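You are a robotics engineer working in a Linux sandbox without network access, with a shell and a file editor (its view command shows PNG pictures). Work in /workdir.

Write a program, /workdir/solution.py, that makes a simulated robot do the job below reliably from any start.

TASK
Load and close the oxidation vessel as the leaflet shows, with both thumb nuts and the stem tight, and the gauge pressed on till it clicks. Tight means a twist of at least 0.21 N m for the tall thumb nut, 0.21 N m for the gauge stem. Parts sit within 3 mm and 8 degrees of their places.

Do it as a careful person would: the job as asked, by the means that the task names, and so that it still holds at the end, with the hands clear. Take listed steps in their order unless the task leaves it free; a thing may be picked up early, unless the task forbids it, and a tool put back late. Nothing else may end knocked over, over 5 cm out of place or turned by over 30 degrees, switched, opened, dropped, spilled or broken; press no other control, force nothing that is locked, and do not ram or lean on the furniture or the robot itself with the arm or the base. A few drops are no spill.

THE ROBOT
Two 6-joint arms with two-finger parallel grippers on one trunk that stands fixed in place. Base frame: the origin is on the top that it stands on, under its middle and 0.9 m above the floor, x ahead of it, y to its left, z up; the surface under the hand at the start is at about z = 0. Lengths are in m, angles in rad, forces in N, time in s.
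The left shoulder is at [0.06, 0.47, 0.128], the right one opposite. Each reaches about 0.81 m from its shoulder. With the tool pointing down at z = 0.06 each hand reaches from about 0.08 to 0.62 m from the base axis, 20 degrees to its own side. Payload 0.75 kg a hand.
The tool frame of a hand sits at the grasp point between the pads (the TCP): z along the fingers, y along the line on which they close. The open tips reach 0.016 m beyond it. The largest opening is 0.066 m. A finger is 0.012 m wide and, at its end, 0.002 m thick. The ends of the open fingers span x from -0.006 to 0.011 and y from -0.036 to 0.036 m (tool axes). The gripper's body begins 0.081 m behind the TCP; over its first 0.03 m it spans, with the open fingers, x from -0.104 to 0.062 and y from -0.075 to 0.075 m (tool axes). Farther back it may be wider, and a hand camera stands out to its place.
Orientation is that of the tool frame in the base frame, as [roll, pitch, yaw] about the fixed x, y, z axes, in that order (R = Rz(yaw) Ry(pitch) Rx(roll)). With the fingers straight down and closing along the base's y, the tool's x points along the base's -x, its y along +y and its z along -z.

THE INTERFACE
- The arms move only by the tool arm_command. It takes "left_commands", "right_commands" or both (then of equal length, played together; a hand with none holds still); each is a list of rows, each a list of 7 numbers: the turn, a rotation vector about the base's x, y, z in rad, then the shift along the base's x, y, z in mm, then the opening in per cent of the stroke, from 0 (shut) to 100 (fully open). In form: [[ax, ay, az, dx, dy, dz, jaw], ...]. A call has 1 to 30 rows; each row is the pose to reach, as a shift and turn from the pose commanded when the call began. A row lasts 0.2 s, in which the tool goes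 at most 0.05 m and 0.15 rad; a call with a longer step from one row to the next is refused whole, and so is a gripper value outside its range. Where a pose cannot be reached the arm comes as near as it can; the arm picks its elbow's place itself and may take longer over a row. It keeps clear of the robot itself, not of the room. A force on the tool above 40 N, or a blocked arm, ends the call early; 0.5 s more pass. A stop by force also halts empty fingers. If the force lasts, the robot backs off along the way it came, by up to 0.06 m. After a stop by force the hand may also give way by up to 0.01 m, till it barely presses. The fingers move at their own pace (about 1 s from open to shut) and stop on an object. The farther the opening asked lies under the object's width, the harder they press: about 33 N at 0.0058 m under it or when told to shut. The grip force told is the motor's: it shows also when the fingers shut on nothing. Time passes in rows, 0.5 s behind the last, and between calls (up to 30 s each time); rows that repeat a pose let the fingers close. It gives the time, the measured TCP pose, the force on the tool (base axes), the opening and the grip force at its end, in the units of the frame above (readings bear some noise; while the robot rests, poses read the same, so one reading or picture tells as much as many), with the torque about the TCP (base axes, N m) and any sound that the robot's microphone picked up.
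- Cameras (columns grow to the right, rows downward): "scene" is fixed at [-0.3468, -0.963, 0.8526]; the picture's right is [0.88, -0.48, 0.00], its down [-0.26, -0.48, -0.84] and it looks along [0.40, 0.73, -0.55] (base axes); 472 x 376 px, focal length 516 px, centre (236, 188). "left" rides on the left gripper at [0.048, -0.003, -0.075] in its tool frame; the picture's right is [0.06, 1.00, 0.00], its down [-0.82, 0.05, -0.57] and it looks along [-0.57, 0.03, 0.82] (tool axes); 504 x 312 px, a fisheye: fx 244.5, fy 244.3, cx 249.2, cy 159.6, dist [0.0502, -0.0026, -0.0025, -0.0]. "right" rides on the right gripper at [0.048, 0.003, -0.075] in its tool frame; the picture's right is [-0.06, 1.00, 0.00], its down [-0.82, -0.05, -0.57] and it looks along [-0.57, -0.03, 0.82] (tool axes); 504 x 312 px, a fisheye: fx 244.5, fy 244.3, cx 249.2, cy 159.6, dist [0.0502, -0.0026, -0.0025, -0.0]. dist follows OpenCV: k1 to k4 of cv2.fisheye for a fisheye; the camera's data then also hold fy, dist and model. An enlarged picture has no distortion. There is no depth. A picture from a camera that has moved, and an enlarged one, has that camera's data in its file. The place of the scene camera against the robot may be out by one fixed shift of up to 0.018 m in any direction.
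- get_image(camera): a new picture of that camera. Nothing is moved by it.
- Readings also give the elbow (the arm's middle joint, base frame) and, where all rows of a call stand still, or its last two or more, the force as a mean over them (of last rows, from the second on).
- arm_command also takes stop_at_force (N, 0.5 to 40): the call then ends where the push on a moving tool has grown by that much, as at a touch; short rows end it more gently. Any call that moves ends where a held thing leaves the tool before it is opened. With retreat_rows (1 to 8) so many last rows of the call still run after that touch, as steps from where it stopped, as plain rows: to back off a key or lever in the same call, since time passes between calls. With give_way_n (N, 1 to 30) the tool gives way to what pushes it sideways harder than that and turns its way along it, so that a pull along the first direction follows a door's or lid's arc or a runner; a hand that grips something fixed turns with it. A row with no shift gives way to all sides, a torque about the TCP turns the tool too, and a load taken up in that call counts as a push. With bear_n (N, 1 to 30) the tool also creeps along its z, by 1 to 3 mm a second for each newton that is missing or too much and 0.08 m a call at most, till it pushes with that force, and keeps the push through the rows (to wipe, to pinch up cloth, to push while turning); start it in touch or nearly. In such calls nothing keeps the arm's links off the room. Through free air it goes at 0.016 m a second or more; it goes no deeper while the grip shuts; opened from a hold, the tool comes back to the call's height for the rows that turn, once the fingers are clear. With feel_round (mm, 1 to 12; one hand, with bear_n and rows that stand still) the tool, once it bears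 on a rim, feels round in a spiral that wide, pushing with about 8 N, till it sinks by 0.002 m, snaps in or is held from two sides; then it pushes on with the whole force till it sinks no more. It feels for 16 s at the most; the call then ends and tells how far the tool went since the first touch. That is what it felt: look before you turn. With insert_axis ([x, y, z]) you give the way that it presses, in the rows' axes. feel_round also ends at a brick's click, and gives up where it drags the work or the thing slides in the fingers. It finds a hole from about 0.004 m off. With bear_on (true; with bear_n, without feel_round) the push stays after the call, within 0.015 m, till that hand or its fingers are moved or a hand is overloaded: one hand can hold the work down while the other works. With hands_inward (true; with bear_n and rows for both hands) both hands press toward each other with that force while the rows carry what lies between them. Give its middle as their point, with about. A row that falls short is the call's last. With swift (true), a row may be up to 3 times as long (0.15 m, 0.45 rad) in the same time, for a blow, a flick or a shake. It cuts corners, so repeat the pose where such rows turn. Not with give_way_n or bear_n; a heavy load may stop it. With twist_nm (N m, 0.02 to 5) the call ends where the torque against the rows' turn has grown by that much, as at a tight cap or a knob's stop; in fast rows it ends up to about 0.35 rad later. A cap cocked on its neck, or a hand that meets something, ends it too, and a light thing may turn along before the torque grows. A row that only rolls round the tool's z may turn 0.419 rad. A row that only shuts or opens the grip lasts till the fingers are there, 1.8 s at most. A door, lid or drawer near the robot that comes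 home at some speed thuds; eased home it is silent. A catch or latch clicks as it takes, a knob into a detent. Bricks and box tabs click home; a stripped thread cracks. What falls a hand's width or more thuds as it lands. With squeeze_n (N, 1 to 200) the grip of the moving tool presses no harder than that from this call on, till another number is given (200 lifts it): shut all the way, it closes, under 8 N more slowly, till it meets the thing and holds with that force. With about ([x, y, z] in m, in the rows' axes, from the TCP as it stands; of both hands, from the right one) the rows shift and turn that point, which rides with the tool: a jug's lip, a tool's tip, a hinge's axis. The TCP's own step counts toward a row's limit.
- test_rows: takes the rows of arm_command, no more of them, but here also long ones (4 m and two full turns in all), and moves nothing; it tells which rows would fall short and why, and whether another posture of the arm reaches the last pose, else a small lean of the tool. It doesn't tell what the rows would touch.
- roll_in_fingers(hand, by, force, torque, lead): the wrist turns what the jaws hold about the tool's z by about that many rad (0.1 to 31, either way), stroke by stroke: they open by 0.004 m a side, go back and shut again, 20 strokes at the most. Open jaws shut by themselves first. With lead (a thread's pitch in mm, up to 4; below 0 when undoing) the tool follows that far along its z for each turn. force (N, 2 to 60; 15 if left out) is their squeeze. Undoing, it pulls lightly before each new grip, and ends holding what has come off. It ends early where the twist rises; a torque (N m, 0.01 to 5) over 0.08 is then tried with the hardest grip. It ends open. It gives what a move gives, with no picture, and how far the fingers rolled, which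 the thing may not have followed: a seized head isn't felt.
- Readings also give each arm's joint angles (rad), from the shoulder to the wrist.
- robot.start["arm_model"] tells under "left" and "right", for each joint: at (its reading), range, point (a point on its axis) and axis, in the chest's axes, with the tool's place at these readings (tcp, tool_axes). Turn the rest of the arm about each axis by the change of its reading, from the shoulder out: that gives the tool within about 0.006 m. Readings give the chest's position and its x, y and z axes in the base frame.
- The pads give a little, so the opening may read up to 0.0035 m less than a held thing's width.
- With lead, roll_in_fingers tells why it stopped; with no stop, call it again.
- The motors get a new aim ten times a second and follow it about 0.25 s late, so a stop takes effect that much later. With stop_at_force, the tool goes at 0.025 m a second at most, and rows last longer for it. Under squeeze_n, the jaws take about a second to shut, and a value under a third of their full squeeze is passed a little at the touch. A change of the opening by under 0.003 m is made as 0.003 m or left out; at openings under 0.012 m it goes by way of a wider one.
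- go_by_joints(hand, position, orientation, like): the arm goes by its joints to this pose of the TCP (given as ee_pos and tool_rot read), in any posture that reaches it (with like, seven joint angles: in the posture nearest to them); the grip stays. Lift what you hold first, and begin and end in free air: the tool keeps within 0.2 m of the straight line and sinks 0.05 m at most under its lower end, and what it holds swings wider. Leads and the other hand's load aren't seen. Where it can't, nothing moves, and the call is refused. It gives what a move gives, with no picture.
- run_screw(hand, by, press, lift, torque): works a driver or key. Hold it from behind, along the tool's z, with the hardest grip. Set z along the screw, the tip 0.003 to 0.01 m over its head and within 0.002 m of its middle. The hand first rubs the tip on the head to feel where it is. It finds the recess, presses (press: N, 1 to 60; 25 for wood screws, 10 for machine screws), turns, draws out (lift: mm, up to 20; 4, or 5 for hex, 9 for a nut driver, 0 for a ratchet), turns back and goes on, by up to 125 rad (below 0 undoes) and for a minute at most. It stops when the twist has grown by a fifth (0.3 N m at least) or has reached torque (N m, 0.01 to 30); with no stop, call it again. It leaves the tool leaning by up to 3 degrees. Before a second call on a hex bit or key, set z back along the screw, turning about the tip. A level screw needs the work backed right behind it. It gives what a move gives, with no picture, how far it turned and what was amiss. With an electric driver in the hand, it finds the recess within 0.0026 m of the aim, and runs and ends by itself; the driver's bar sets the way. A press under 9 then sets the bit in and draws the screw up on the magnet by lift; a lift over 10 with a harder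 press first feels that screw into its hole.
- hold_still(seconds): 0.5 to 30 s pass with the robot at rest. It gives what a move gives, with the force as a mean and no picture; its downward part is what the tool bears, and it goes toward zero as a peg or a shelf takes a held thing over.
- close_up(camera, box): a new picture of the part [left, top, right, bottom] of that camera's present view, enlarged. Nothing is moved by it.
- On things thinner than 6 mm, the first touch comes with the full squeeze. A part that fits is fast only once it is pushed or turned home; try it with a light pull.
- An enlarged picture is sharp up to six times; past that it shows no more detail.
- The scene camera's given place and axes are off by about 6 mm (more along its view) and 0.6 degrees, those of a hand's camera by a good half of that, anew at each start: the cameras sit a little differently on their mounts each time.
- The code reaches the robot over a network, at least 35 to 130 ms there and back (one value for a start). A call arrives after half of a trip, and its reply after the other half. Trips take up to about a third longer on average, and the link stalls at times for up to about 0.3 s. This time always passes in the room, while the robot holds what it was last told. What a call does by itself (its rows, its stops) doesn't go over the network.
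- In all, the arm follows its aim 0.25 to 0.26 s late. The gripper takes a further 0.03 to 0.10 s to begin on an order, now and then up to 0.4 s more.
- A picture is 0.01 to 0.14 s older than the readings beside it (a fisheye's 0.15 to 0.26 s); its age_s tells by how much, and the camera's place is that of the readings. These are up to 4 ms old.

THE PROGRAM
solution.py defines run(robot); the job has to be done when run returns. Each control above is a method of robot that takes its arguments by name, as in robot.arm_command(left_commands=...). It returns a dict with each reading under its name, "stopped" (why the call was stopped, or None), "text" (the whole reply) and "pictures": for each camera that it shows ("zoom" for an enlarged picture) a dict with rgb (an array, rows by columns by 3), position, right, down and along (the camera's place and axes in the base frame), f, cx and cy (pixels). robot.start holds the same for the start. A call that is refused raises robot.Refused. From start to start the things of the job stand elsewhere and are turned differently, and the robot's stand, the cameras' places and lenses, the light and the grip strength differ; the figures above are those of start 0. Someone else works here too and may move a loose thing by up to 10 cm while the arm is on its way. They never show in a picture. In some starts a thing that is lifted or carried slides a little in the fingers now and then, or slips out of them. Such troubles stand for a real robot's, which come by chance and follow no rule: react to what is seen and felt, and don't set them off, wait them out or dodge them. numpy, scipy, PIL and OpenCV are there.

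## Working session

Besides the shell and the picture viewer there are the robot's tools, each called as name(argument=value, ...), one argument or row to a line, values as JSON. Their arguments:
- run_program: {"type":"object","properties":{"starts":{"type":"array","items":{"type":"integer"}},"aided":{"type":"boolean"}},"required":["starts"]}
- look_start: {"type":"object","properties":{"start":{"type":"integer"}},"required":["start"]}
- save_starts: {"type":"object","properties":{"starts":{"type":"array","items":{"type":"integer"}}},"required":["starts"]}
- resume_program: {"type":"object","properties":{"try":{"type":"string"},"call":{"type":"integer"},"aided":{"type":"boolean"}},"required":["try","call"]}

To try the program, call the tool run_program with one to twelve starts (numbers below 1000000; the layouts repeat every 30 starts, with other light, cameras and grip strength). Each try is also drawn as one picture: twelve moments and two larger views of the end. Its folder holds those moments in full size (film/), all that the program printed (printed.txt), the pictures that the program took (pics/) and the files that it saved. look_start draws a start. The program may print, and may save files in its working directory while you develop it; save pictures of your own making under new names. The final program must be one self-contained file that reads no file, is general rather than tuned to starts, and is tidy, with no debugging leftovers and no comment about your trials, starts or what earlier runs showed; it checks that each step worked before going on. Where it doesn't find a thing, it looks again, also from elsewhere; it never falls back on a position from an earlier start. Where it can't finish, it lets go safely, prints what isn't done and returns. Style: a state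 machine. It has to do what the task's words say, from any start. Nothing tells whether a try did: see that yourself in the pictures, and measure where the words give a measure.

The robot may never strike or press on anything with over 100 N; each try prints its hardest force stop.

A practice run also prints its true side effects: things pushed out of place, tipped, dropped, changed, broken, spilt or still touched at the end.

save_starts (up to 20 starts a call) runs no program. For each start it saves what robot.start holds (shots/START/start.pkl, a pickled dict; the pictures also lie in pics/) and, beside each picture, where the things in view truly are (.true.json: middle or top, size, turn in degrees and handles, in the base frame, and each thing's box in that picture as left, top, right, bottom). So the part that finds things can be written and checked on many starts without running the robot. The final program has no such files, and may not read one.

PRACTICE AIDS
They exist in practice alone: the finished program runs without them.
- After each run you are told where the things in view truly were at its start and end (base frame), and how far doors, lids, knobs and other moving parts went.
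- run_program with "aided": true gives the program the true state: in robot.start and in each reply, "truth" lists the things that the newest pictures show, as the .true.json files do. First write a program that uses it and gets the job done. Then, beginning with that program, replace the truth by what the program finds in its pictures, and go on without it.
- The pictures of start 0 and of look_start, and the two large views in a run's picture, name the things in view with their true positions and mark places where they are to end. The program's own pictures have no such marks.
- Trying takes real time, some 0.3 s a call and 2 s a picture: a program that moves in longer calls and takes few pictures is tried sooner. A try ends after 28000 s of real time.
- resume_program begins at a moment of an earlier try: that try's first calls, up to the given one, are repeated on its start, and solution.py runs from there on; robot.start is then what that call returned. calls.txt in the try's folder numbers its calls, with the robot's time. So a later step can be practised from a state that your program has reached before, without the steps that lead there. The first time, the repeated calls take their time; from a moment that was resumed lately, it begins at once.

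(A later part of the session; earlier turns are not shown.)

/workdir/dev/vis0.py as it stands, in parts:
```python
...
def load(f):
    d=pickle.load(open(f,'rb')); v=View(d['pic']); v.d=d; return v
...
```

```bash
cd /workdir; cat src/40_room.py src/50_survey.py src/60_job.py
```

```text
# -------------------------------------------------------------------- room

TRUNK = Shape(body(PLAIN, 0, 0, 55, 0, 55, 100, 0, 100),
              *[body(PLAIN, 0, z, 32, z, 32, z + 60, 0, z + 60, at=(30 - 0.3 * z, 0)) for z in range(100, 600, 60)])
ARM_BASE = Shape(body(PLAIN, 0, 0, 102, 0, 102, 10, 72, 10, 72, 80, 55, 80, 55, 165, 0, 165))
TALLEST = 0.275
SIGHT = 0.36


class Thing:
    """A part: its shape and where it is believed to be."""

    def __init__(self, name, shape, pose=None):
        self.name, self.shape, self.pose = name, shape, pose

    @property
    def middle(self):
        return self.pose.at(self.shape.middle)

    @property
    def skin(self):
        return self.pose.at(self.shape.skin())


class Room:
    """What the arms must keep clear of, and the search for poses and ways that do."""

    def __init__(self, arms):
        self.things = [Thing("trunk", TRUNK, Pose())]
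        self.things += [Thing("arm base", ARM_BASE, Pose(arm.links.shoulder * [1, 1, 0])) for arm in arms]
        self.leaflet = None

    def distance(self, points, ignore=()):
        if self.leaflet is None:
            return points[:, 2] - TALLEST
        ahead, aside, _ = self.leaflet.local(points).T
        gap = np.minimum(points[:, 2] + 0.002, np.max([ahead, abs(aside) - 0.23, points[:, 2] - TALLEST], 0))
        for thing in self.things:
            if thing.pose is not None and thing not in ignore:
                near = np.linalg.norm(points - thing.middle, axis=1) < thing.shape.size + 0.05
                if near.any():
                    gap[near] = np.minimum(gap[near], thing.shape.distance(thing.pose.local(points[near])))
        return gap

    def clearance(self, arm, pose, opening, load=None, ignore=()):
        """The narrowest gap round the arm; the larger parts of it are given more room."""
        q = arm.links.joints(pose)
        forearm = np.linspace(arm.links.elbow(q), pose.p - arm.links.hand * pose.axis, 8)
        fine = np.vstack(finger_points(opening, (15.5, 9, 2, -6, -16, -28, -42, -58)) + ([] if load is None else [load]))
        spare = np.r_[np.zeros(len(fine)), np.full(len(HAND_BODY), 0.006), np.full(len(forearm), 0.05)]
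        points = np.vstack([pose.at(np.vstack([fine, HAND_BODY])), forearm])
        return (self.distance(points, ignore) - spare).min()

    def way(self, arm, start, goal, load=None, ignore=(), margin=0.015):
        """Corners of a clear way from start to goal: straight if it can be, else over the top."""
        ends = [min(margin, self.clearance(arm, end, arm.opening, load, ignore) - 0.002) for end in (start, goal)]
        for height in (0, 0.07, 0.11, 0.15, 0.19, 0.23, 0.27, 0.31, 0.35):
            for pull in (0, 0.04, 0.1):
                corners = [start, goal]
                if height:
                    tops = [end.moved(max(height - end.p[2], 0) * UP + pull * unit((arm.links.shoulder - end.p) * [1, 1, 0]))
                            for end in corners]
                    corners = [start, *tops, goal]
                elif pull:
                    continue
                poses = [pose for a, b in zip(corners, corners[1:]) for pose in arm.path(a, b, 0.02, 0.25)]
                if all(arm.reaches(pose, -0.06) for pose in poses) and all(
                        self.clearance(arm, pose, arm.opening, load, ignore) > min(
                            margin, *[gap + 0.15 * np.linalg.norm(pose.p - end.p) for gap, end in zip(ends, (start, goal))])
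                        for pose in poses):
                    return corners
        raise Trouble("no clear way for the %s arm" % arm.side)

    def go(self, arm, goal, load=None, ignore=(), speed=0.2):
        corners = self.way(arm, arm.pose, goal, load, ignore)
        poses = [pose for a, b in zip(corners, corners[1:]) if np.linalg.norm(b.p - a.p) > 0 or b is goal
                 for pose in arm.path(a, b, 0.2 * speed, 0.125)]
        if not arm.follow(poses, rest=1):
            raise Trouble("the %s arm was stopped: %s" % (arm.side, arm.reply["stopped"]))

    def outlooks(self, arm, point, distance):
        """Free poses from which the camera sees the point, each with the slant of that view."""
        sight = np.array([-np.sin(SIGHT), 0, np.cos(SIGHT)])
        for yaw, tilt, roll in itertools.product(np.arange(12) * np.pi / 6, (-0.6, -0.3, 0, 0.2, 0.4, 0.6, 0.85), (0, -0.35, 0.35)):
            R = hand_turn(yaw, tilt, roll)
            pose = Pose(point - R @ (arm.mount.p + distance * sight), R)
            if arm.reaches(pose, 0.08) and self.clearance(arm, pose, 0.066) > 0.02:
                yield pose, np.arccos(-(R @ sight)[2])

    def look_down(self, arm, point, distances):
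        """Takes the camera to where it sees the point from above."""
        choices = [(slant + 0.1 * abs(arm.joints(pose) - arm.q).max() + 0.2 * k, pose)
                   for k, distance in enumerate(distances) for pose, slant in self.outlooks(arm, point, distance)]
        if not choices:
            raise Trouble("the %s camera cannot get over [%.2f, %.2f]" % (arm.side, *point[:2]))
        self.go(arm, min(choices, key=lambda choice: choice[0])[1])

    def park(self, arm):
        self.go(arm, Pose(arm.links.shoulder * [1, 1, 0] + [0.24, 0, 0.33], hand_turn(0, -0.2)))
# ------------------------------------------------------------------ survey

WIDE = (130, 0, 370, 240)


def search(view, shape, rests, stiffness, places=None, keep=3):
    """Fits of a shape, in any of its resting poses, anywhere in the view or near the given pixels."""
    if places is None:
        places = np.array(list(itertools.product(range(42, 504, 84), repeat=2)), float)
    starts = []
    for place, rest in itertools.product(places, rests):
        middle = rest.at(shape.middle)
        if view.ray(place)[2] < -0.4:
            pose = rest.moved(view.on_level(place, middle[2]) - middle)
            seen = Outline(view, shape, pose, (), 7.0, margin=44)
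            if len(seen.pixels) >= 10:
                shift, score = seen.best_shift(view, 44)
                starts.append((score, rest.moved(view.on_level(place + shift, middle[2]) - middle)))
    starts.sort(key=lambda start: -start[0])
    chosen = []
    for score, pose in starts:
        if len(chosen) < keep and all(np.linalg.norm(pose.at(shape.middle) - other.at(shape.middle)) > 0.02
                                      for other in chosen):
            chosen.append(pose)
    return [fit(view, shape, [rest.moved((pose.at(shape.middle) - rest.at(shape.middle)) * [1, 1, 0]) for rest in rests],
                stiffness, tries=2) for pose in chosen]


def calibrate(sightings, arms, vessel):
    """Sets the arms' errors so that all sightings agree on one upright vessel; gives its pose."""
    top = [0, 0, 0.07]
    doubt = np.tile([0.03, 0.02, 0.02, 0.05, 0.05, 0.05, 0.006, 0.006, 0.006], len(arms))

    def misses(x):
        place, errors = upright([x[0], x[1], 0], x[2]), dict(zip(arms, x[3:].reshape(-1, 9)))
        out = [x[3:] / doubt]
        for arm, q, seen in sightings:
            pose = arm.camera(q, errors[arm]) @ seen
            out += [(pose.at(top) - place.at(top)) / MM, turn_vector(pose.R @ place.R.T) / 0.008]
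        return np.concatenate(out)

    x = least_squares(misses, np.r_[vessel.p[:2], vessel.yaw, np.ravel([arm.errors for arm in arms])],
                      loss="soft_l1", x_scale=0.01).x
    for arm, errors in zip(arms, x[3:].reshape(-1, 9)):
        arm.errors = errors
    return upright([x[0], x[1], 0], x[2])
# --------------------------------------------------------------------- job

SURVEY = {"left": [(0.28, 0.14), (0.08, 0.17), (0.16, 0.38), (0.33, 0.42), (0.5, 0.38), (0.46, 0.15)],
          "right": [(0.48, -0.29), (0.3, -0.3), (0.12, -0.29), (0.08, -0.06), (0.28, -0.04), (0.46, -0.06)]}


def turned(count, span=2 * np.pi, height=0.0):
    return [upright([0, 0, height], span * k / count) for k in range(count)]


class Kind:
    """A kind of part, and how it is held and seated. Lengths are in millimetres.

    width, level: the grip spans so much, so high above the part's bottom.
    deep: how far behind the finger tips it lies. squeeze: in newtons.
    seat: the height of its bottom on its base. entry: the height at which it first meets it.
    drop: it is let go so far above its seat.
    """

    def __init__(self, shape, width, level, deep, squeeze, seat, entry, drop=0, rest=0):
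        self.shape, self.squeeze = shape, squeeze
        self.width, self.level, self.deep, self.seat, self.entry, self.drop, self.rest = (
            np.array([width, level, deep, seat, entry, drop, rest]) * MM)

    def hold(self, yaw, tilt=0.0):
        """The tool's pose in the part's frame."""
        R = hand_turn(yaw, tilt)
        return Pose(self.level * UP - R @ [3.5 * MM, 0, 15.5 * MM - self.deep], R)


KINDS = {
    "liner": Kind(LINER, 46, 78, 6, 12, seat=20, entry=88),
    "coil": Kind(COIL, 37.6, 71, 3, 6, seat=3, entry=84, drop=15),
    "cover": Kind(COVER, 15, 13.5, 3, 12, seat=80.8, entry=84),
    "spring": Kind(SPRING, 22.4, 9, 4, 6, seat=9, entry=17),
    "ring": Kind(RING, 59, 2, 4, 2, seat=-13, entry=9, drop=3, rest=16),
    "head": Kind(HEAD, 56, 26, 10, 200, seat=92, entry=110),
    "washer": Kind(WASHER, 20, 1, 3.5, 8, seat=98.5, entry=110, drop=3.5, rest=16),
    "nut": Kind(NUT, 27.8, 33, 6, 20, seat=106, entry=110),
    "gasket": Kind(GASKET, 24, 1, 3.5, 8, seat=38.7, entry=50, drop=3.5, rest=16),
    "stem": Kind(STEM, 18.5, 52, 6, 20, seat=46, entry=50),
    "gauge": Kind(GAUGE, 52, 28, 6, 200, seat=50, entry=61),
}


class Part(Thing):
    """A loose part. It goes on its base, so far along the line of the studs."""

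    def __init__(self, name, base, aside=0):
        super().__init__(name, KINDS[name].shape)
        self.kind, self.base, self.aside = KINDS[name], base, aside * MM
        self.board = None
        self.in_hand = None
        self.seated = False

    def seat(self, base, height=0.0):
        """Its place on a base that has the given pose."""
        return base @ Pose([self.aside, 0, self.kind.seat + height])


class Job:
    def __init__(self, robot):
        self.arms = [Arm(robot, side) for side in SURVEY]
        self.room = Room(self.arms)
        self.vessel = Thing("vessel", VESSEL)
        self.shots, self.sightings = [], []
        self.busy = None
        liner, head = Part("liner", self.vessel), Part("head", self.vessel)
        cover, stem = Part("cover", liner), Part("stem", head)
        self.parts = [liner, Part("coil", liner), cover, Part("spring", cover), Part("ring", cover), head,
                      *[Part(name, self.vessel, x) for name in ("washer", "nut") for x in (STUD, -STUD)],
                      Part("gasket", head), stem, Part("gauge", stem)]
        self.room.things += self.parts

    def use(self, arm):
        """Takes the other arm out of the way."""
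        for other in self.arms:
            if other is not arm and self.busy in (None, other):
                self.room.park(other)
        self.busy = arm
        return arm

    def survey(self):
        for arm in self.arms:
            self.use(arm)
            shots = []
            for x, y in SURVEY[arm.side]:
                self.room.look_down(arm, np.array([x, y, 0]), (0.42, 0.48, 0.55))
                shots.append(arm.snap(WIDE))
            arm.find_camera(shots)
            self.shots += [(arm, shot) for shot in shots]

    def calibrate(self):
        rough = spread(0.012, (0.05, 0.05, 0.2))
        fits = [found for arm, shot in self.shots for found in search(arm.view(shot), VESSEL, turned(6, np.pi), rough, keep=1)
                if np.linalg.norm(found.pose.p[:2]) > 0.12]
        self.vessel.pose = max(fits, key=lambda found: found.quality * min(found.count, 400)).pose
        for arm in self.arms[::-1]:
            self.use(arm)
            point = self.vessel.pose.p * [1, 1, 0] + 0.06 * UP
            poses = [pose for distance in (0.33, 0.39, 0.46) for pose, slant in self.room.outlooks(arm, point, distance)
                     if slant < 0.75]
            angles = np.array([arm.joints(pose) for pose in poses]) * [2, 2, 2, 2, 2, 1]
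            chosen = [np.linalg.norm(angles - angles.mean(0), axis=1).argmin()]
            while len(chosen) < 6:
                chosen.append(np.linalg.norm(angles[:, None] - angles[chosen], axis=2).min(1).argmax())
            seen = 0
            for k in chosen[:1] + sorted(chosen[1:], key=lambda k: angles[k, 5]):
                self.room.go(arm, poses[k])
                view = arm.look(self.vessel.skin, 0.03 if seen else 0.05)
                found = fit(view, VESSEL, [self.vessel.pose], spread(0.012 if seen else 0.02, 0.05), tries=6)
                if found.quality > 0.4:
                    seen += 1
                    self.sightings.append((arm, arm.q, view.camera.inverse() @ found.pose))
                    self.vessel.pose = calibrate(self.sightings, self.arms, self.vessel.pose)
            if seen < 3:
                raise Trouble("the %s camera does not find the vessel" % arm.side)
        self.room.things.append(self.vessel)

    # ---- seeing

    def hiding(self, part, shift=None):
        """The things near a part that may hide some of it."""
        shift = shift or Pose()
        return [(thing.shape, shift @ thing.pose) for thing in [self.vessel] + self.parts
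                if thing is not part and thing.pose is not None
                and np.linalg.norm(thing.middle - part.middle) < thing.shape.size + part.shape.size + 0.03]

    def sight(self, arm, part, doubt):
        """Fits a resting part again from where the hand is; False if it is not there."""
        view = arm.look(part.skin, 0.006 + 2.5 * doubt)
        lying = part.pose.lean > 0.5
        spin = (0.04, 0.04, 10 * doubt) if lying else (0.012, 0.012, 10 * doubt)
        found = fit(view, part.shape, [part.pose], spread((doubt, doubt, 2 * MM), spin), self.hiding(part))
        if found.quality > 0.3:
            part.pose = found.pose
        return found.quality > 0.3

    def stack(self):
        """The vessel and all that is seated on it, as one shape."""
        shape = VESSEL
        for part in self.parts:
            if part.seated and part.name != "coil":
                shape = shape.plus(part.shape, self.vessel.pose.inverse() @ part.pose)
        return shape

    def sight_held(self, arm, part, view, doubt, others=()):
        tool = arm.pose
        stiffness = spread((doubt, 0.5 * MM, doubt), (0.015, 30 * doubt, 0.03), tool.R)
        found = fit(view, part.shape, [tool @ part.in_hand], stiffness, others)
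        if found.quality > 0.25:
            part.in_hand = tool.inverse() @ found.pose
        return found.quality > 0.25

    # ---- planning

    def ease(self, arm, tool, opening, load, ignore, back):
        """How well a pose and the way into it suit the arm; below zero they do not."""
        poses = [tool.moved(back * t) for t in (0, 0.3, 1)]
        if not all(arm.reaches(pose) for pose in poses):
            return -1.0
        gap = min(self.room.clearance(arm, pose, opening, load, ignore) for pose in poses)
        q = arm.joints(tool)
        return min(gap / 0.012, 1.0) * (0.4 + min(np.min([q - LOWEST, HIGHEST - q]), 0.6)) if gap > 0 else gap

    def grasps(self, arm, part, tilt):
        """The holds by which the arm can take the part, with their ease."""
        kind, yaws = part.kind, np.arange(24) * np.pi / 12
        if part.name == "head":
            yaws = np.array([1, 3]) * np.pi / 2
        elif part.board is not None:
            yaws = part.board - part.pose.yaw + np.array([1, 3, 0.85, 2.85, 1.15, 3.15]) * np.pi / 2
        for yaw in yaws:
            tool = part.pose @ kind.hold(yaw, tilt)
            if abs(tool.R[2, 1]) < 0.2:
                ease = self.ease(arm, tool, min(kind.width + 0.016, 0.066), None, [part], -0.06 * tool.axis)
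                if ease > 0:
                    yield ease, yaw

    def placings(self, arm, part, in_hand):
        """The seats, turned about their axis, into which the arm can put the part, with their ease."""
        seat = part.seat(upright(part.base.pose.p, part.base.pose.yaw))
        count = 2 if part.name == "head" else 24
        above = max(part.kind.entry - part.kind.seat, 0) + 0.01
        stack = [self.vessel] + [other for other in self.parts if other.seated]
        for k in range(count):
            tool = seat.moved(0, UP * 2 * np.pi * k / count) @ in_hand.inverse()
            ease = self.ease(arm, tool.up(part.kind.drop + 0.004), min(part.kind.width + 0.008, 0.066), None,
                             [part, part.base] + stack * (part.name in ("liner", "coil", "cover", "spring", "ring")), above * UP)
            if ease > 0:
                yield ease, 2 * np.pi * k / count

    def plan(self, part):
        """The arm and the hold with which the part is best taken and seated."""
        plans = []
        tilts = [0.0] if part.pose.lean < 0.5 else np.radians([35, 50, 65, 80, -35, -50, -65, -80])
        for arm, tilt in itertools.product(self.arms, tilts):
            for ease, yaw in sorted(self.grasps(arm, part, tilt))[-2:]:
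                hold = part.kind.hold(yaw, tilt)
                best = max(self.placings(arm, part, hold.inverse()), default=None)
                if best:
                    plans.append((min(ease, best[0]) + 0.3 * (ease + best[0]) + 0.1 * (arm is self.busy), arm, hold))
        if not plans:
            raise Trouble("no arm can take the %s to its place" % part.name)
        return max(plans, key=lambda plan: plan[0])[1:]

    # ---- handling

    def grasp(self, arm, part, hold):
        kind = part.kind
        self.use(arm)
        arm.open_to(kind.width + 0.016)
        tool = part.pose @ hold
        near = 0.006 + max((tool.at([0, 0, 15.5 * MM]) - part.skin) @ tool.axis)
        self.room.go(arm, tool.moved(-0.06 * tool.axis), ignore=[])
        for doubt, back in ((0.006, near), (0.002, 0), (0.001, 0)):
            if not self.sight(arm, part, doubt):
                raise Trouble("the %s is not where it was" % part.name)
            tool = Pose(part.pose.at(kind.level * UP) - tool.R @ hold.local(kind.level * UP), tool.R)
            if part.name == "head" or part.pose.lean > 0.5:
                tool = part.pose @ hold
            goal = tool.moved(-back * tool.axis)
            if np.linalg.norm(goal.p - arm.pose.p) > 0.8 * MM:
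                arm.move(goal, 0.06)
                arm.settle(goal, 1.5 * MM if back else 0.8 * MM, 2)
        arm.open_to(0, squeeze_n=kind.squeeze)
        log("closed", arm.opening, arm.reply[arm.side + "_grip_force"])
        part.in_hand = arm.pose.inverse() @ part.pose
        part.in_hand.p[1] -= part.in_hand.at(kind.level * UP)[1]
        arm.move(arm.pose.up(0.04), 0.08, rest=1)
        part.pose = None
        view = arm.look((arm.pose @ part.in_hand).at(part.shape.skin()))
        seen = self.sight_held(arm, part, view, 2 * MM)
        log("held", arm.opening, part.in_hand.at(kind.level * UP) * 1000, np.degrees(turn_vector(part.in_hand.R @ hold.R)))
        if not seen or abs(arm.opening - kind.width) > 0.006:
            raise Trouble("the %s is not in the hand" % part.name)

    def over_seat(self, arm, part, base, height):
        """The tool's pose that holds the part, turned as it is, so high above its seat."""
        held, seat = arm.pose @ part.in_hand, part.seat(base, height)
        R = swing(held.axis, UP) @ held.R
        if part.name == "head":
            R = turn(UP * wrap(seat.yaw - Pose(R=R).yaw, np.pi)) @ R
        return Pose(seat.p, R) @ part.in_hand.inverse()

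    def sight_both(self, arm, part, doubt):
        """Fits the held part and its base in one picture; gives the base's pose as seen from here."""
        held, stack = arm.pose @ part.in_hand, self.stack()
        seat = part.seat(part.base.pose, part.kind.entry - part.kind.seat)
        view = arm.look(np.vstack([held.at(part.shape.skin()), seat.at(0.035 * np.vstack([np.eye(3), -np.eye(3)]))]))
        if not self.sight_held(arm, part, view, doubt / 2, [(stack, self.seen)]):
            raise Trouble("the %s has left the hand" % part.name)
        held = arm.pose @ part.in_hand
        found = fit(view, stack, [self.seen], spread(doubt, 0.01), [(part.shape, held)])
        if found.quality < 0.25:
            raise Trouble("the vessel is not seen")
        self.seen = found.pose
        return self.seen @ self.vessel.pose.inverse() @ part.base.pose

    def carry(self, arm, part):
        _, yaw = max(self.placings(arm, part, part.in_hand))
        seat = part.seat(upright(part.base.pose.p, part.base.pose.yaw), part.kind.entry - part.kind.seat + 0.02)
        self.room.go(arm, seat.moved(0, yaw * UP) @ part.in_hand.inverse(), part.in_hand.at(part.shape.skin()), speed=0.15)
        self.seen = self.vessel.pose

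    def align(self, arm, part):
        """Brings the part just over its entry; gives the pose of its base."""
        height = part.kind.entry - part.kind.seat + 0.003
        for k in range(6):
            base = self.sight_both(arm, part, 3 * MM if k == 0 else 1.5 * MM)
            miss = part.seat(base, height).p - (arm.pose @ part.in_hand).p
            log("miss", miss * 1000, np.degrees((arm.pose @ part.in_hand).lean))
            if np.linalg.norm(miss * [1, 1, 0.25]) < 0.5 * MM:
                break
            goal = self.over_seat(arm, part, base, height) if k < 2 else arm.pose.moved(miss)
            arm.move(goal, 0.05)
            arm.settle(goal, 0.4 * MM, 3)
        return base

    def lower(self, arm, part, base, press=0.003):
        """Lowers the part to its seat; gives how far above that it came to rest."""
        way = part.seat(base, part.kind.drop).p[2] - (arm.pose @ part.in_hand).p[2]
        goal = arm.pose.up(way)
        arm.move(goal.up(-press), 0.03, free=False, rest=2)
        log("lowered", (arm.pose.p - goal.p) * 1000, arm.reply[arm.side + "_wrist_force"])
        return arm.pose.p[2] - goal.p[2]

    def release(self, arm, part):
        arm.move(arm.pose, free=False)
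        part.pose = arm.pose @ part.in_hand
        arm.open_to(part.kind.width + 0.008, squeeze_n=200)
        part.in_hand = None
        tool = arm.pose
        arm.move(tool.moved(-0.04 * tool.axis), 0.08, rest=1)
        arm.open_to(0.066)

    def inspect(self, arm, part):
        """Where the part lies against its seat, in the vessel's frame."""
        stack = self.stack()
        shift = self.seen @ self.vessel.pose.inverse()
        seat = part.seat(shift @ upright(part.base.pose.p, part.base.pose.yaw))
        view = arm.look(np.vstack([seat.at(part.shape.skin()), seat.at(0.035 * np.vstack([np.eye(3), -np.eye(3)]))]))
        vessel = fit(view, stack, [self.seen], spread(3 * MM, 0.01), [(part.shape, seat)]).pose
        seat = part.seat(vessel @ self.vessel.pose.inverse() @ upright(part.base.pose.p, part.base.pose.yaw))
        found = fit(view, part.shape, [seat], spread((2 * MM, 2 * MM, 5 * MM), (0.05, 0.05, 0.03)), [(stack, vessel)], tries=6)
        part.pose = self.vessel.pose @ vessel.inverse() @ found.pose
        log("inspect", part.name, found.quality, seat.local(found.pose.p) * 1000, np.degrees(found.pose.lean), "z", part.pose.p[2])
        return found
```

```bash
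cd /workdir; cat exp/hooks.py exp/e3.py exp/e4.py dev/build.py dev/show.py dev/lib.py dev/t_plan.py; cat exp/e6.py
```

```text
import pickle,base64,time,os
np.set_printoptions(precision=4,suppress=True,linewidth=200)
DEV=dict(n=0,fits=[],calls=0,log=open('log.txt','w'),robot=None)
def log(*a): print('[%d]'%DEV['calls'],*a,file=DEV['log'],flush=True)
class Spy:
    def __init__(s,robot): s.robot=robot; s.start=robot.start; s.Refused=robot.Refused; s.truth={}; s.note(robot.start)
    def note(s,r):
        seen={}
        for t in r.get('truth',[]): seen.setdefault(t['name'],[]).append(t)
        s.truth.update(seen); s.latest=seen
    def __getattr__(s,name):
        def call(**k):
            r=getattr(s.robot,name)(**k); DEV['calls']+=1; s.note(r)
            if r.get('stopped'): log('STOP',name,r['stopped'])
            for key,val in r.items():
                if 'reach' in key or 'sound' in key or 'heard' in key or 'short' in key: log('NOTE',name,key,val)
            return r
        return call
    def __getstate__(s): return {}
    def __setstate__(s,d): pass
def shape_name(shape): return next((k for k,v in globals().items() if v is shape),'mix')
_fit=fit
def fit(view,shape,guesses,stiffness,others=(),tries=4):
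    f=_fit(view,shape,guesses,stiffness,others,tries)
    if tries>2:
        DEV['n']+=1; nm='f%03d_%s'%(DEV['n'],shape_name(shape)); os.makedirs('fits',exist_ok=True)
        g=min(guesses,key=lambda g:np.linalg.norm(turn_vector(f.pose.R@g.R.T)))
        log(nm,'q %.2f n %d'%(f.quality,f.count),'p',np.round(f.pose.p*1000,1),'d',np.round((f.pose.at(shape.middle)-g.at(shape.middle))*1000,1),'lean %.1f'%np.degrees(f.pose.lean))
        P=lambda p:(p.p,p.R)
        pickle.dump(dict(png=cv2.imencode('.png',view.rgb)[1],f=view.f,centre=view.centre,free=np.packbits(view.free),camera=P(view.camera),shape=shape_name(shape),bodies=shape.bodies,guesses=[P(g) for g in guesses],stiffness=stiffness,others=[(o.bodies,P(p)) for o,p in others],pose=P(f.pose),quality=f.quality,truth=getattr(DEV['robot'],'latest',None)),open('fits/%s.pkl'%nm,'wb'))
    return f
def spy(robot): DEV['robot']=Spy(robot); return DEV['robot']
NAMES={'liner':'glass liner','coil':'copper coil','cover':'white liner cover','spring':'hold-down spring','ring':'black seal ring','head':'steel vessel head','washer':'steel washer','nut':'tall thumb nut','gasket':'copper gasket','stem':'gauge stem','gauge':'pressure gauge'}
def use_truth(job,truth):
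    t=truth['leaflet'][0]; L=upright([*t['centre'][:2],0],np.radians(t['yaw']))
    job.room.leaflet=Pose(L.at([0,-.0965,0]),L.R@turn(-np.pi/2*UP)@turn([0,-.42,0]))
    used={}
    for p in job.parts:
        T=truth.get(NAMES[p.name],[]); k=used[p.name]=used.get(p.name,-1)+1
        if k>=len(T): continue
        t=T[k]
        if t['tilt']==0: p.pose=upright([*t['centre'][:2],t['foot_top_z'][0]],np.radians(t['yaw']))
        else:
            best=None
            for arm,shot in job.shots:
                v=arm.view(shot)
                if v.sees(v.pixel(np.array(t['centre']))):
                    gs=[Pose(t['centre']-R@p.shape.middle,R) for R in[turn(a*UP)@turn([0,np.radians(t['tilt']),0]) for a in np.arange(0,6.28,.3)]]
                    f=_fit(v,p.shape,gs,spread(.004,.1),tries=4)
                    if best is None or f.quality*f.count>best.quality*best.count: best=f
            p.pose=best.pose
        if p.kind.rest: p.board=np.radians(truth['peg board' if p.name=='gasket' else 'rib board'][0]['yaw'])
def dump(x):
    if isinstance(x,Pose): return ('Pose',x.p,x.R)
    if isinstance(x,Arm): return ('Arm',x.side)
    if isinstance(x,(list,tuple)): return ('L',[dump(y) for y in x])
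    if x is None or isinstance(x,(int,float,str,bool,np.ndarray,np.floating,np.bool_)): return ('V',x)
    if isinstance(x,dict) and 'rgb' in x: return ('Pic',{**x,'rgb':cv2.imencode('.jpg',x['rgb'],[1,92])[1]})
    return None
def undump(d,job):
    k=d[0]
    if k=='Pic': return {**d[1],'rgb':cv2.imdecode(d[1]['rgb'],1)}
    return Pose(d[1],d[2]) if k=='Pose' else next(a for a in job.arms if a.side==d[1]) if k=='Arm' else [undump(y,job) for y in d[1]] if k=='L' else d[1]
def owners(job): return [job,job.room,job.vessel,*job.arms,*job.parts]
SKIP={'arms','parts','things','shape','kind','base','name'}
def checkpoint(job,tag):
    D=[{k:dump(v) for k,v in vars(o).items() if k not in SKIP and dump(v) is not None and not(k=='shots' and not tag.startswith('cal'))} for o in owners(job)]
    S={k:v for k,v in job.arms[0].robot.start.items() if k!='truth'}; S['pictures']={k:{**p,'rgb':None} for k,p in S['pictures'].items()}
    pickle.dump((DEV['calls'],S,D,DEV['robot'].truth),open('cp_%s.pkl'%tag,'wb')); log('CHECKPOINT',tag,DEV['calls'])
def restore(robot):
    r=spy(robot)
    if 'STATE' not in globals(): return Job(r),r
    DEV['calls'],r.start,D,r.truth=pickle.loads(base64.b64decode(STATE)); job=Job(r)
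    for o,d in zip(owners(job),D):
        for k,v in d.items(): setattr(o,k,undump(v,job))
    if job.vessel.pose is not None and job.vessel not in job.room.things: job.room.things.append(job.vessel)
    return job,r
def do_part(job,p,tag):
    arm,hold=job.plan(p); log('PLAN',p.name,arm.side)
    job.grasp(arm,p,hold); job.carry(arm,p); checkpoint(job,tag+'_over')
    base=job.align(arm,p); checkpoint(job,tag+'_aligned')
    job.lower(arm,p,base); job.release(arm,p); job.inspect(arm,p); p.seated=True; checkpoint(job,tag)
    log('TRUTH',DEV['robot'].latest.get(NAMES[p.name]))
def run(robot):
    r=spy(robot); job=Job(r); t=time.process_time()
    try:
        job.survey(); job.calibrate()
    except Trouble as e: print('TROUBLE',e)
    log('cpu',time.process_time()-t,'vessel',job.vessel.pose.p,job.vessel.pose.yaw,[np.degrees(a.errors).round(1) for a in job.arms])
    pickle.dump((robot.start,None,[(a.side,s) for a,s in job.shots],{a.side:a.errors for a in job.arms},(job.vessel.pose.p,job.vessel.pose.R),r.truth,[(a.side,q,s.p,s.R) for a,q,s in job.sightings]),open('survey.pkl','wb'))
def run(robot):
    job,r=restore(robot)
    try:
        job.survey(); job.calibrate(); use_truth(job,r.truth); checkpoint(job,'cal')
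        p=job.parts[0]
        arm,hold=job.plan(p); log('PLAN',p.name,arm.side)
        job.grasp(arm,p,hold); job.carry(arm,p); checkpoint(job,'over')
        base=job.align(arm,p); checkpoint(job,'aligned')
    except Trouble as e: print('TROUBLE',e)
import sys,glob,base64,pickle
# usage: build.py [extra files...]  -> solution.py = src/*.py + extras
parts=[open(f).read().strip('\n') for f in sorted(glob.glob('/workdir/src/*.py'))]
for f in sys.argv[1:]:
    parts.append('STATE=%r'%base64.b64encode(open(f,'rb').read()) if f.endswith('.pkl') else open(f).read().strip('\n'))
open('/workdir/solution.py','w').write('\n\n\n'.join(parts)+'\n')
compile(open('/workdir/solution.py').read(),'solution.py','exec')
# show.py RUN cols width fit-numbers...  : overlays of logged fits
exec(open('/workdir/dev/lib.py').read())
def load_fit(f):
    d=pickle.load(open(f,'rb')); c=d['centre']+.5
    v=View(dict(rgb=cv2.imdecode(d['png'],1),f=d['f'],cx=c[0],cy=c[1]),Pose(*d['camera'])); v.free=np.unpackbits(d['free']).reshape(504,504)
    d['view']=v; d['S']=Shape(*d['bodies']); d['O']=[(Shape(*b),Pose(*p)) for b,p in d['others']]; d['G']=[Pose(*g) for g in d['guesses']]; d['P']=Pose(*d['pose'])
    return d
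def rundir(r): return sorted(glob.glob('/workdir/runs/%s*'%r))[-1]
if __name__=='__main__':
    R=rundir(sys.argv[1]); ims=[]
    for n in sys.argv[4:]:
        raw=n.endswith('r'); ds=[load_fit(glob.glob(R+'/fits/f%03d_*'%int(k))[0]) for k in n.rstrip('r').split('+')]
        sc=max(1,int(sys.argv[3])/504)
        im=overlay(ds[0]['view'],[] if raw else [(d['S'],d['P'],d['O']) for d in ds],sc,gamma=.85)
        cv2.putText(im,'%s q%.2f'%(n,ds[0]['quality']),(5,20),0,.7,(0,0,255),2); ims.append(im)
    mont(ims,'/workdir/view/m.png',int(sys.argv[2]),w=int(sys.argv[3]))
import pickle,glob,sys,os,json,time
for _f in sorted(glob.glob('/workdir/src/*.py')): exec(compile(open(_f).read(),_f,'exec'))
sys.path.insert(0,'/workdir/dev')
from mont import mont
np.set_printoptions(precision=4,suppress=True,linewidth=200)
def rpy(v): return Rotation.from_euler('xyz',v).as_matrix()
def rawcam(p): return Pose(p['position'],Rotation.from_matrix(np.array([p['right'],p['down'],p['along']]).T).as_matrix())
def overlay(v,items,sc=1,gamma=1.0,crop=False):
    im=(255*(v.rgb[:,:,::-1]/255.)**gamma).astype(np.uint8)
    im=cv2.resize(im,None,fx=sc,fy=sc,interpolation=cv2.INTER_CUBIC); U=[]
    for k,it in enumerate(items):
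        o=Outline(v,*it,spacing=4/sc**.5); U.append(o.pixels)
        for p,w,l in zip(o.pixels,o.warm,o.light):
            x,y=np.round((p+.5)*sc-.5).astype(int)
            cv2.rectangle(im,(x,y),(x,y),(255,0,255) if w else (255,255,0) if l else [(0,230,0),(0,0,255)][k%2],-1)
    if crop and len(np.vstack(U)):
        U=np.vstack(U)*sc; a=np.maximum(U.min(0)-20,0).astype(int); b=(U.max(0)+20).astype(int); im=im[a[1]:b[1],a[0]:b[0]]
    return im
def load_survey(d):
    X=pickle.load(open(d+'/survey.pkl','rb')); S,M,shots=X[:3]
    class R: start=S
    arms={s:Arm(R,s) for s in('left','right')}
    for s,a in arms.items(): a.find_camera([sh for t,sh in shots if t==s])
    if len(X)>3:
        for s,a in arms.items(): a.errors=X[3][s]
    return S,arms,shots,X[4:]
exec(open('/workdir/dev/lib.py').read()); os.chdir('/tmp'); exec(open('/workdir/exp/hooks.py').read())
S,arms,shots,X=load_survey(sys.argv[1])
class R: start=S
job=Job(R); job.arms=list(arms.values()); job.shots=[(arms[s],sh) for s,sh in shots]; job.vessel.pose=Pose(*X[0]); job.room.things.append(job.vessel)
use_truth(job,X[1])
for p in job.parts:
    t=time.time()
    try:
        arm,hold=job.plan(p); tool=p.pose@hold; print(p.name,arm.side,arm.joints(tool).round(2),np.degrees(np.pi-hold.lean).round(),round(time.time()-t,1))
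    except Trouble as e: print(e)
    p.pose=p.seat(p.base.pose); p.seated=True
import pickle
def run(robot):
    s='right'; K=Linkage(robot.start['arm_model'][s],np.array([0,0,.128]))
    rd=lambda r:Pose(r[s+'_ee_pos'],Rotation.from_euler('xyz',r[s+'_tool_rot']).as_matrix())
    robot.arm_command(left_commands=[[0,0,0,0,40*i,0,100] for i in range(1,5)])
    C=[rd(robot.start),rd(robot.start)]; log=[]
    def note(r,tag,goal): C[1]=rd(r); log.append((tag,K.joints(C[0]),K.joints(C[1]),np.array(r[s+'_joint angles']),None if goal is None else K.joints(goal),r['clock']))
    def rows(poses,tag,goal=None):
        r=robot.arm_command(right_commands=[[*map(float,turn_vector(P.R@C[0].R.T)),*map(float,(P.p-C[0].p)*1000),100] for P in poses])
        C[0]=poses[-1]; note(r,tag,goal)
    T=Pose([.27,-.02,.17],hand_turn(0.6)); q0=K.joints(C[0]); q1=K.joints(T)
    rows([K.pose(q0+(q1-q0)*t) for t in np.linspace(0,1,9)[1:]],'go')
    for i in range(14): note(robot.hold_still(seconds=.5),'hold',None)
    for i in range(14): rows([C[0]],'zero')
    rng=np.random.default_rng(0); rad=unit((T.p-K.shoulder)*[1,1,0]); tan=np.cross(UP,rad)
    for k in range(6):
        g=T.moved(rng.uniform(-.003,.003,3))
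        for i in range(7): rows([C[0].moved(g.p-C[1].p)],'S1',g)
    play=np.array([5.5,8,4,0,0,0])*.001; sl=np.zeros(6)
    for k in range(8):
        g=T.moved(rng.uniform(-.003,.003,3))
        for i in range(5):
            g=Pose(g.p,C[1].R); dq=K.joints(g)-K.joints(C[1]); s2=np.clip(sl+dq/.002,-1,1)
            rows([K.pose(K.joints(C[0])+dq+play*(s2-sl))],'S2',g); sl=s2
    back=.012*UP+.009*tan+.004*rad
    for k in range(8):
        g=T.moved(rng.uniform(-.003,.003,3))
        for i in range(3):
            P=C[0].moved((g.p-C[1].p)); rows([P.moved(back),P.moved(back),P.moved(back*.5),P.moved(back*.15),P,P],'S3',g)
        for i in range(3): g=g.up(-.002); rows([C[0].up(-.002)],'D',g)
    pickle.dump(log,open('log.pkl','wb'))
```

View /workdir/start0/pics/000_scene.png

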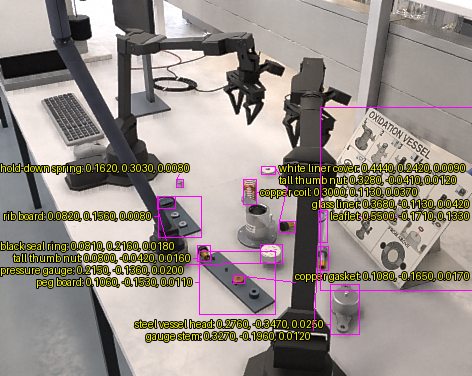

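```bash
cd /workdir; python3 -c "
import json,glob
for f in sorted(glob.glob('shots/4/pics/*scene*.true.json')):
    for t in json.load(open(f)) if isinstance(json.load(open(f)),list) else json.load(open(f))['things']: print(t)
"; cat runs/014_start4/log.txt | cut -c1-200; ls runs/014_start4 runs/015_start4; tail -5 runs/014_start4/calls.txt | cut -c1-300
```

```text
{'name': 'glass liner', 'centre': [0.443, 0.158, 0.042], 'size': [0.046, 0.046, 0.084], 'yaw': 153.0, 'tilt': 0, 'foot_top_z': [0.0, 0.084], 'box': [81, 196, 112, 241]}
{'name': 'copper coil', 'centre': [0.55, 0.285, 0.037], 'size': [0.038, 0.038, 0.074], 'yaw': 124.0, 'tilt': 0, 'foot_top_z': [0.0, 0.074]}
{'name': 'white liner cover', 'centre': [0.388, -0.012, 0.009], 'size': [0.046, 0.046, 0.017], 'yaw': 159.0, 'tilt': 0, 'foot_top_z': [0.0, 0.017], 'box': [171, 199, 187, 214]}
{'name': 'hold-down spring', 'centre': [0.171, 0.017, 0.008], 'size': [0.023, 0.022, 0.016], 'yaw': -180.0, 'tilt': 0, 'foot_top_z': [0.0, 0.016], 'box': [235, 262, 246, 275]}
{'name': 'black seal ring', 'centre': [0.23, 0.248, 0.018], 'size': [0.059, 0.059, 0.004], 'yaw': -77.0, 'tilt': 0, 'foot_top_z': [0.016, 0.02], 'box': [102, 301, 137, 331]}
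{'name': 'steel vessel head', 'centre': [0.322, -0.268, 0.025], 'size': [0.148, 0.062, 0.05], 'yaw': -73.0, 'tilt': 0, 'foot_top_z': [0.0, 0.05], 'box': [267, 152, 301, 190]}
{'name': 'steel washer', 'centre': [0.246, 0.18, 0.017], 'size': [0.02, 0.019, 0.002], 'yaw': -77.0, 'tilt': 0, 'foot_top_z': [0.016, 0.018], 'box': [141, 285, 152, 294]}
{'name': 'steel washer', 'centre': [0.257, 0.132, 0.017], 'size': [0.02, 0.019, 0.002], 'yaw': -77.0, 'tilt': 0, 'foot_top_z': [0.016, 0.018], 'box': [159, 267, 170, 276]}
{'name': 'copper gasket', 'centre': [0.137, -0.175, 0.017], 'size': [0.024, 0.023, 0.002], 'yaw': -67.0, 'tilt': 0, 'foot_top_z': [0.016, 0.018], 'box': [315, 221, 327, 230]}
{'name': 'tall thumb nut', 'centre': [0.097, 0.147, 0.012], 'size': [0.028, 0.028, 0.04], 'yaw': -173.0, 'tilt': 77, 'foot_top_z': [-0.006, 0.03], 'box': [201, 318, 227, 343]}
{'name': 'tall thumb nut', 'centre': [0.221, -0.314, 0.014], 'size': [0.028, 0.028, 0.04], 'yaw': -167.0, 'tilt': 90, 'foot_top_z': [0.0, 0.028], 'box': [321, 170, 341, 185]}
{'name': 'gauge stem', 'centre': [0.396, -0.092, 0.012], 'size': [0.028, 0.028, 0.061], 'yaw': 53.0, 'tilt': 96, 'foot_top_z': [-0.009, 0.033], 'box': [198, 176, 217, 196]}
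{'name': 'pressure gauge', 'centre': [0.328, -0.105, 0.02], 'size': [0.052, 0.052, 0.039], 'yaw': -115.0, 'tilt': 0, 'foot_top_z': [0.0, 0.039], 'box': [223, 181, 244, 203]}
{'name': 'rib board', 'centre': [0.244, 0.19, 0.008], 'size': [0.19, 0.076, 0.016], 'yaw': -77.0, 'tilt': 0, 'foot_top_z': [0.0, 0.016], 'box': [90, 256, 192, 347]}
{'name': 'peg board', 'centre': [0.132, -0.164, 0.011], 'size': [0.22, 0.06, 0.022], 'yaw': -67.0, 'tilt': 0, 'foot_top_z': [0.0, 0.022], 'box': [287, 197, 346, 276]}
{'name': 'leaflet', 'centre': [0.586, -0.168, 0.133], 'size': [0.42, 0.193, 0.265], 'yaw': -79.0, 'tilt': 0, 'foot_top_z': [0.0, 0.265], 'box': [93, 16, 259, 200]}
[29] f001_VESSEL q 0.67 n 697 p [315.4   0.4  -0.2] d [ 7.7 -6.6  8.2] lean 3.4
[32] f002_VESSEL q 0.70 n 937 p [287.4  43.2   5.3] d [-3.4 15.2  5.2] lean 2.2
[34] f003_VESSEL q 0.74 n 939 p [280.3  29.1  -0.9] d [-0.  -1.7 -0.9] lean 0.4
[36] f004_VESSEL q 0.69 n 942 p [279.8  26.1  -3.8] d [ 0.5 -3.9 -3.8] lean 0.5
[39] f005_VESSEL q 0.68 n 759 p [278.4  28.1  -2.8] d [ 2.6 -0.8 -2.8] lean 0.2
[41] f006_VESSEL q 0.70 n 757 p [276.1  27.9  -1.8] d [ 0.9 -0.1 -1.8] lean 0.3
[44] f007_VESSEL q 0.55 n 640 p [314.5  26.6   3.4] d [38.  -1.5  3.4] lean 2.1
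[47] f008_VESSEL q 0.56 n 725 p [276.4  19.8  -0.4] d [-9.1 -3.7 -0.4] lean 1.6
[49] f009_VESSEL q 0.54 n 917 p [291.8  20.2   0.5] d [ 1.1 -0.4  0.5] lean 0.5
[51] f010_VESSEL q 0.60 n 863 p [291.4  20.8   0.8] d [-0.1  1.1  0.8] lean 0.1
[55] f011_VESSEL q 0.53 n 825 p [292.   19.5  -0.5] d [ 0.6 -0.7 -0.5] lean 0.5
[57] f012_VESSEL q 0.58 n 886 p [289.5  21.4   0.3] d [-1.1  1.2  0.3] lean 0.2
[57] CHECKPOINT cal 57
[57] PLAN liner left
[62] f013_LINER q 0.31 n 649 p [442.6 158.4   2.4] d [-0.3  0.3  2.4] lean 0.2
[65] f014_LINER q 0.33 n 784 p [442.7 158.6   2.5] d [-0.  -0.3  0.1] lean 0.8
[69] f015_LINER q 0.32 n 816 p [442.5 158.4   2.4] d [-0.1 -0.1 -0.1] lean 0.7
[72] closed 0.0455 9.7
[74] f016_LINER q 0.36 n 729 p [439.6 160.5  39.3] d [ 0.1  0.1 -0.3] lean 1.0
[74] held 0.0455 [3.678  0.005  9.8184] [ 0.1362 -0.4898 -0.654 ]
[76] CHECKPOINT over 76
[77] f017_LINER q 0.36 n 623 p [291.   19.9 112.5] d [0.2 0.3 0.2] lean 1.8
[77] f018_VESSEL q 0.56 n 794 p [290.1  19.7   0. ] d [-0.1 -0.7  0. ] lean 0.5
[77] miss [ -0.1454  -0.3917 -21.5194] 1.7567406643055805
[82] f019_LINER q 0.31 n 641 p [292.1  18.7  88.3] d [-0.3  0.2 -0.1] lean 0.5
[82] f020_VESSEL q 0.49 n 890 p [290.4  19.9  -0.4] d [ 0.3  0.2 -0.4] lean 0.5
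[82] miss [-0.9314  0.9803  2.2946] 0.5264594068873818
[87] f021_LINER q 0.30 n 661 p [295.1  19.9  91.9] d [0.1 0.  0.1] lean 0.2
[87] f022_VESSEL q 0.47 n 913 p [292.1  19.1   0.3] d [ 1.6 -0.8  0.6] lean 0.4
[87] miss [-2.3142 -0.9655 -0.5983] 0.1919844246785732
[92] f023_LINER q 0.31 n 641 p [291.4  18.   91.2] d [-0.1 -0.  -0.1] lean 0.3
[92] f024_VESSEL q 0.47 n 871 p [289.   19.6   0.4] d [-2.8  0.3  0.1] lean 0.8
[92] miss [-1.2623  1.1603  0.2079] 0.2597356432906937
[96] f025_LINER q 0.32 n 632 p [290.4  19.4  91.9] d [ 0.3 -0.1  0.1] lean 0.6
[96] f026_VESSEL q 0.48 n 848 p [289.4  20.7   0.3] d [ 0.2  0.9 -0.1] lean 0.7
[96] miss [-0.2066  0.6079 -0.5902] 0.6166084382137811
[101] f027_LINER q 0.32 n 630 p [289.1  21.3  90.5] d [-0.  -0.1 -0.1] lean 0.9
[101] f028_VESSEL q 0.48 n 838 p [289.5  20.1   0.2] d [ 0.3 -0.6 -0.1] lean 0.8
[101] miss [ 1.4421 -1.838   0.7668] 0.8726397673802734
[102] CHECKPOINT aligned 102
runs/014_start4:
calls.txt
cp_aligned.pkl
cp_cal.pkl
cp_over.pkl
film
film.png
fits
log.txt
pics
printed.txt
solution.py

runs/015_start4:
L.pkl
calls.txt
film
film.png
log.txt
pics
printed.txt
solution.py
98 158.3 s arm_command
99 159.2 s arm_command
100 160.0 s arm_command
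101 160.1 s close_up
102 161.0 s arm_command
```

```bash
cd /workdir; python3 dev/show.py 014 2 600 17+18 27+28 27r 15r; ls pics | head -30; ls view
```

```text
ba1.pkl
ba2.pkl
l1.png
l2.png
m.png
m2.png
scenes0.png
scenes1.png
scenes2.png
scenes3.png
scenes4.png
```

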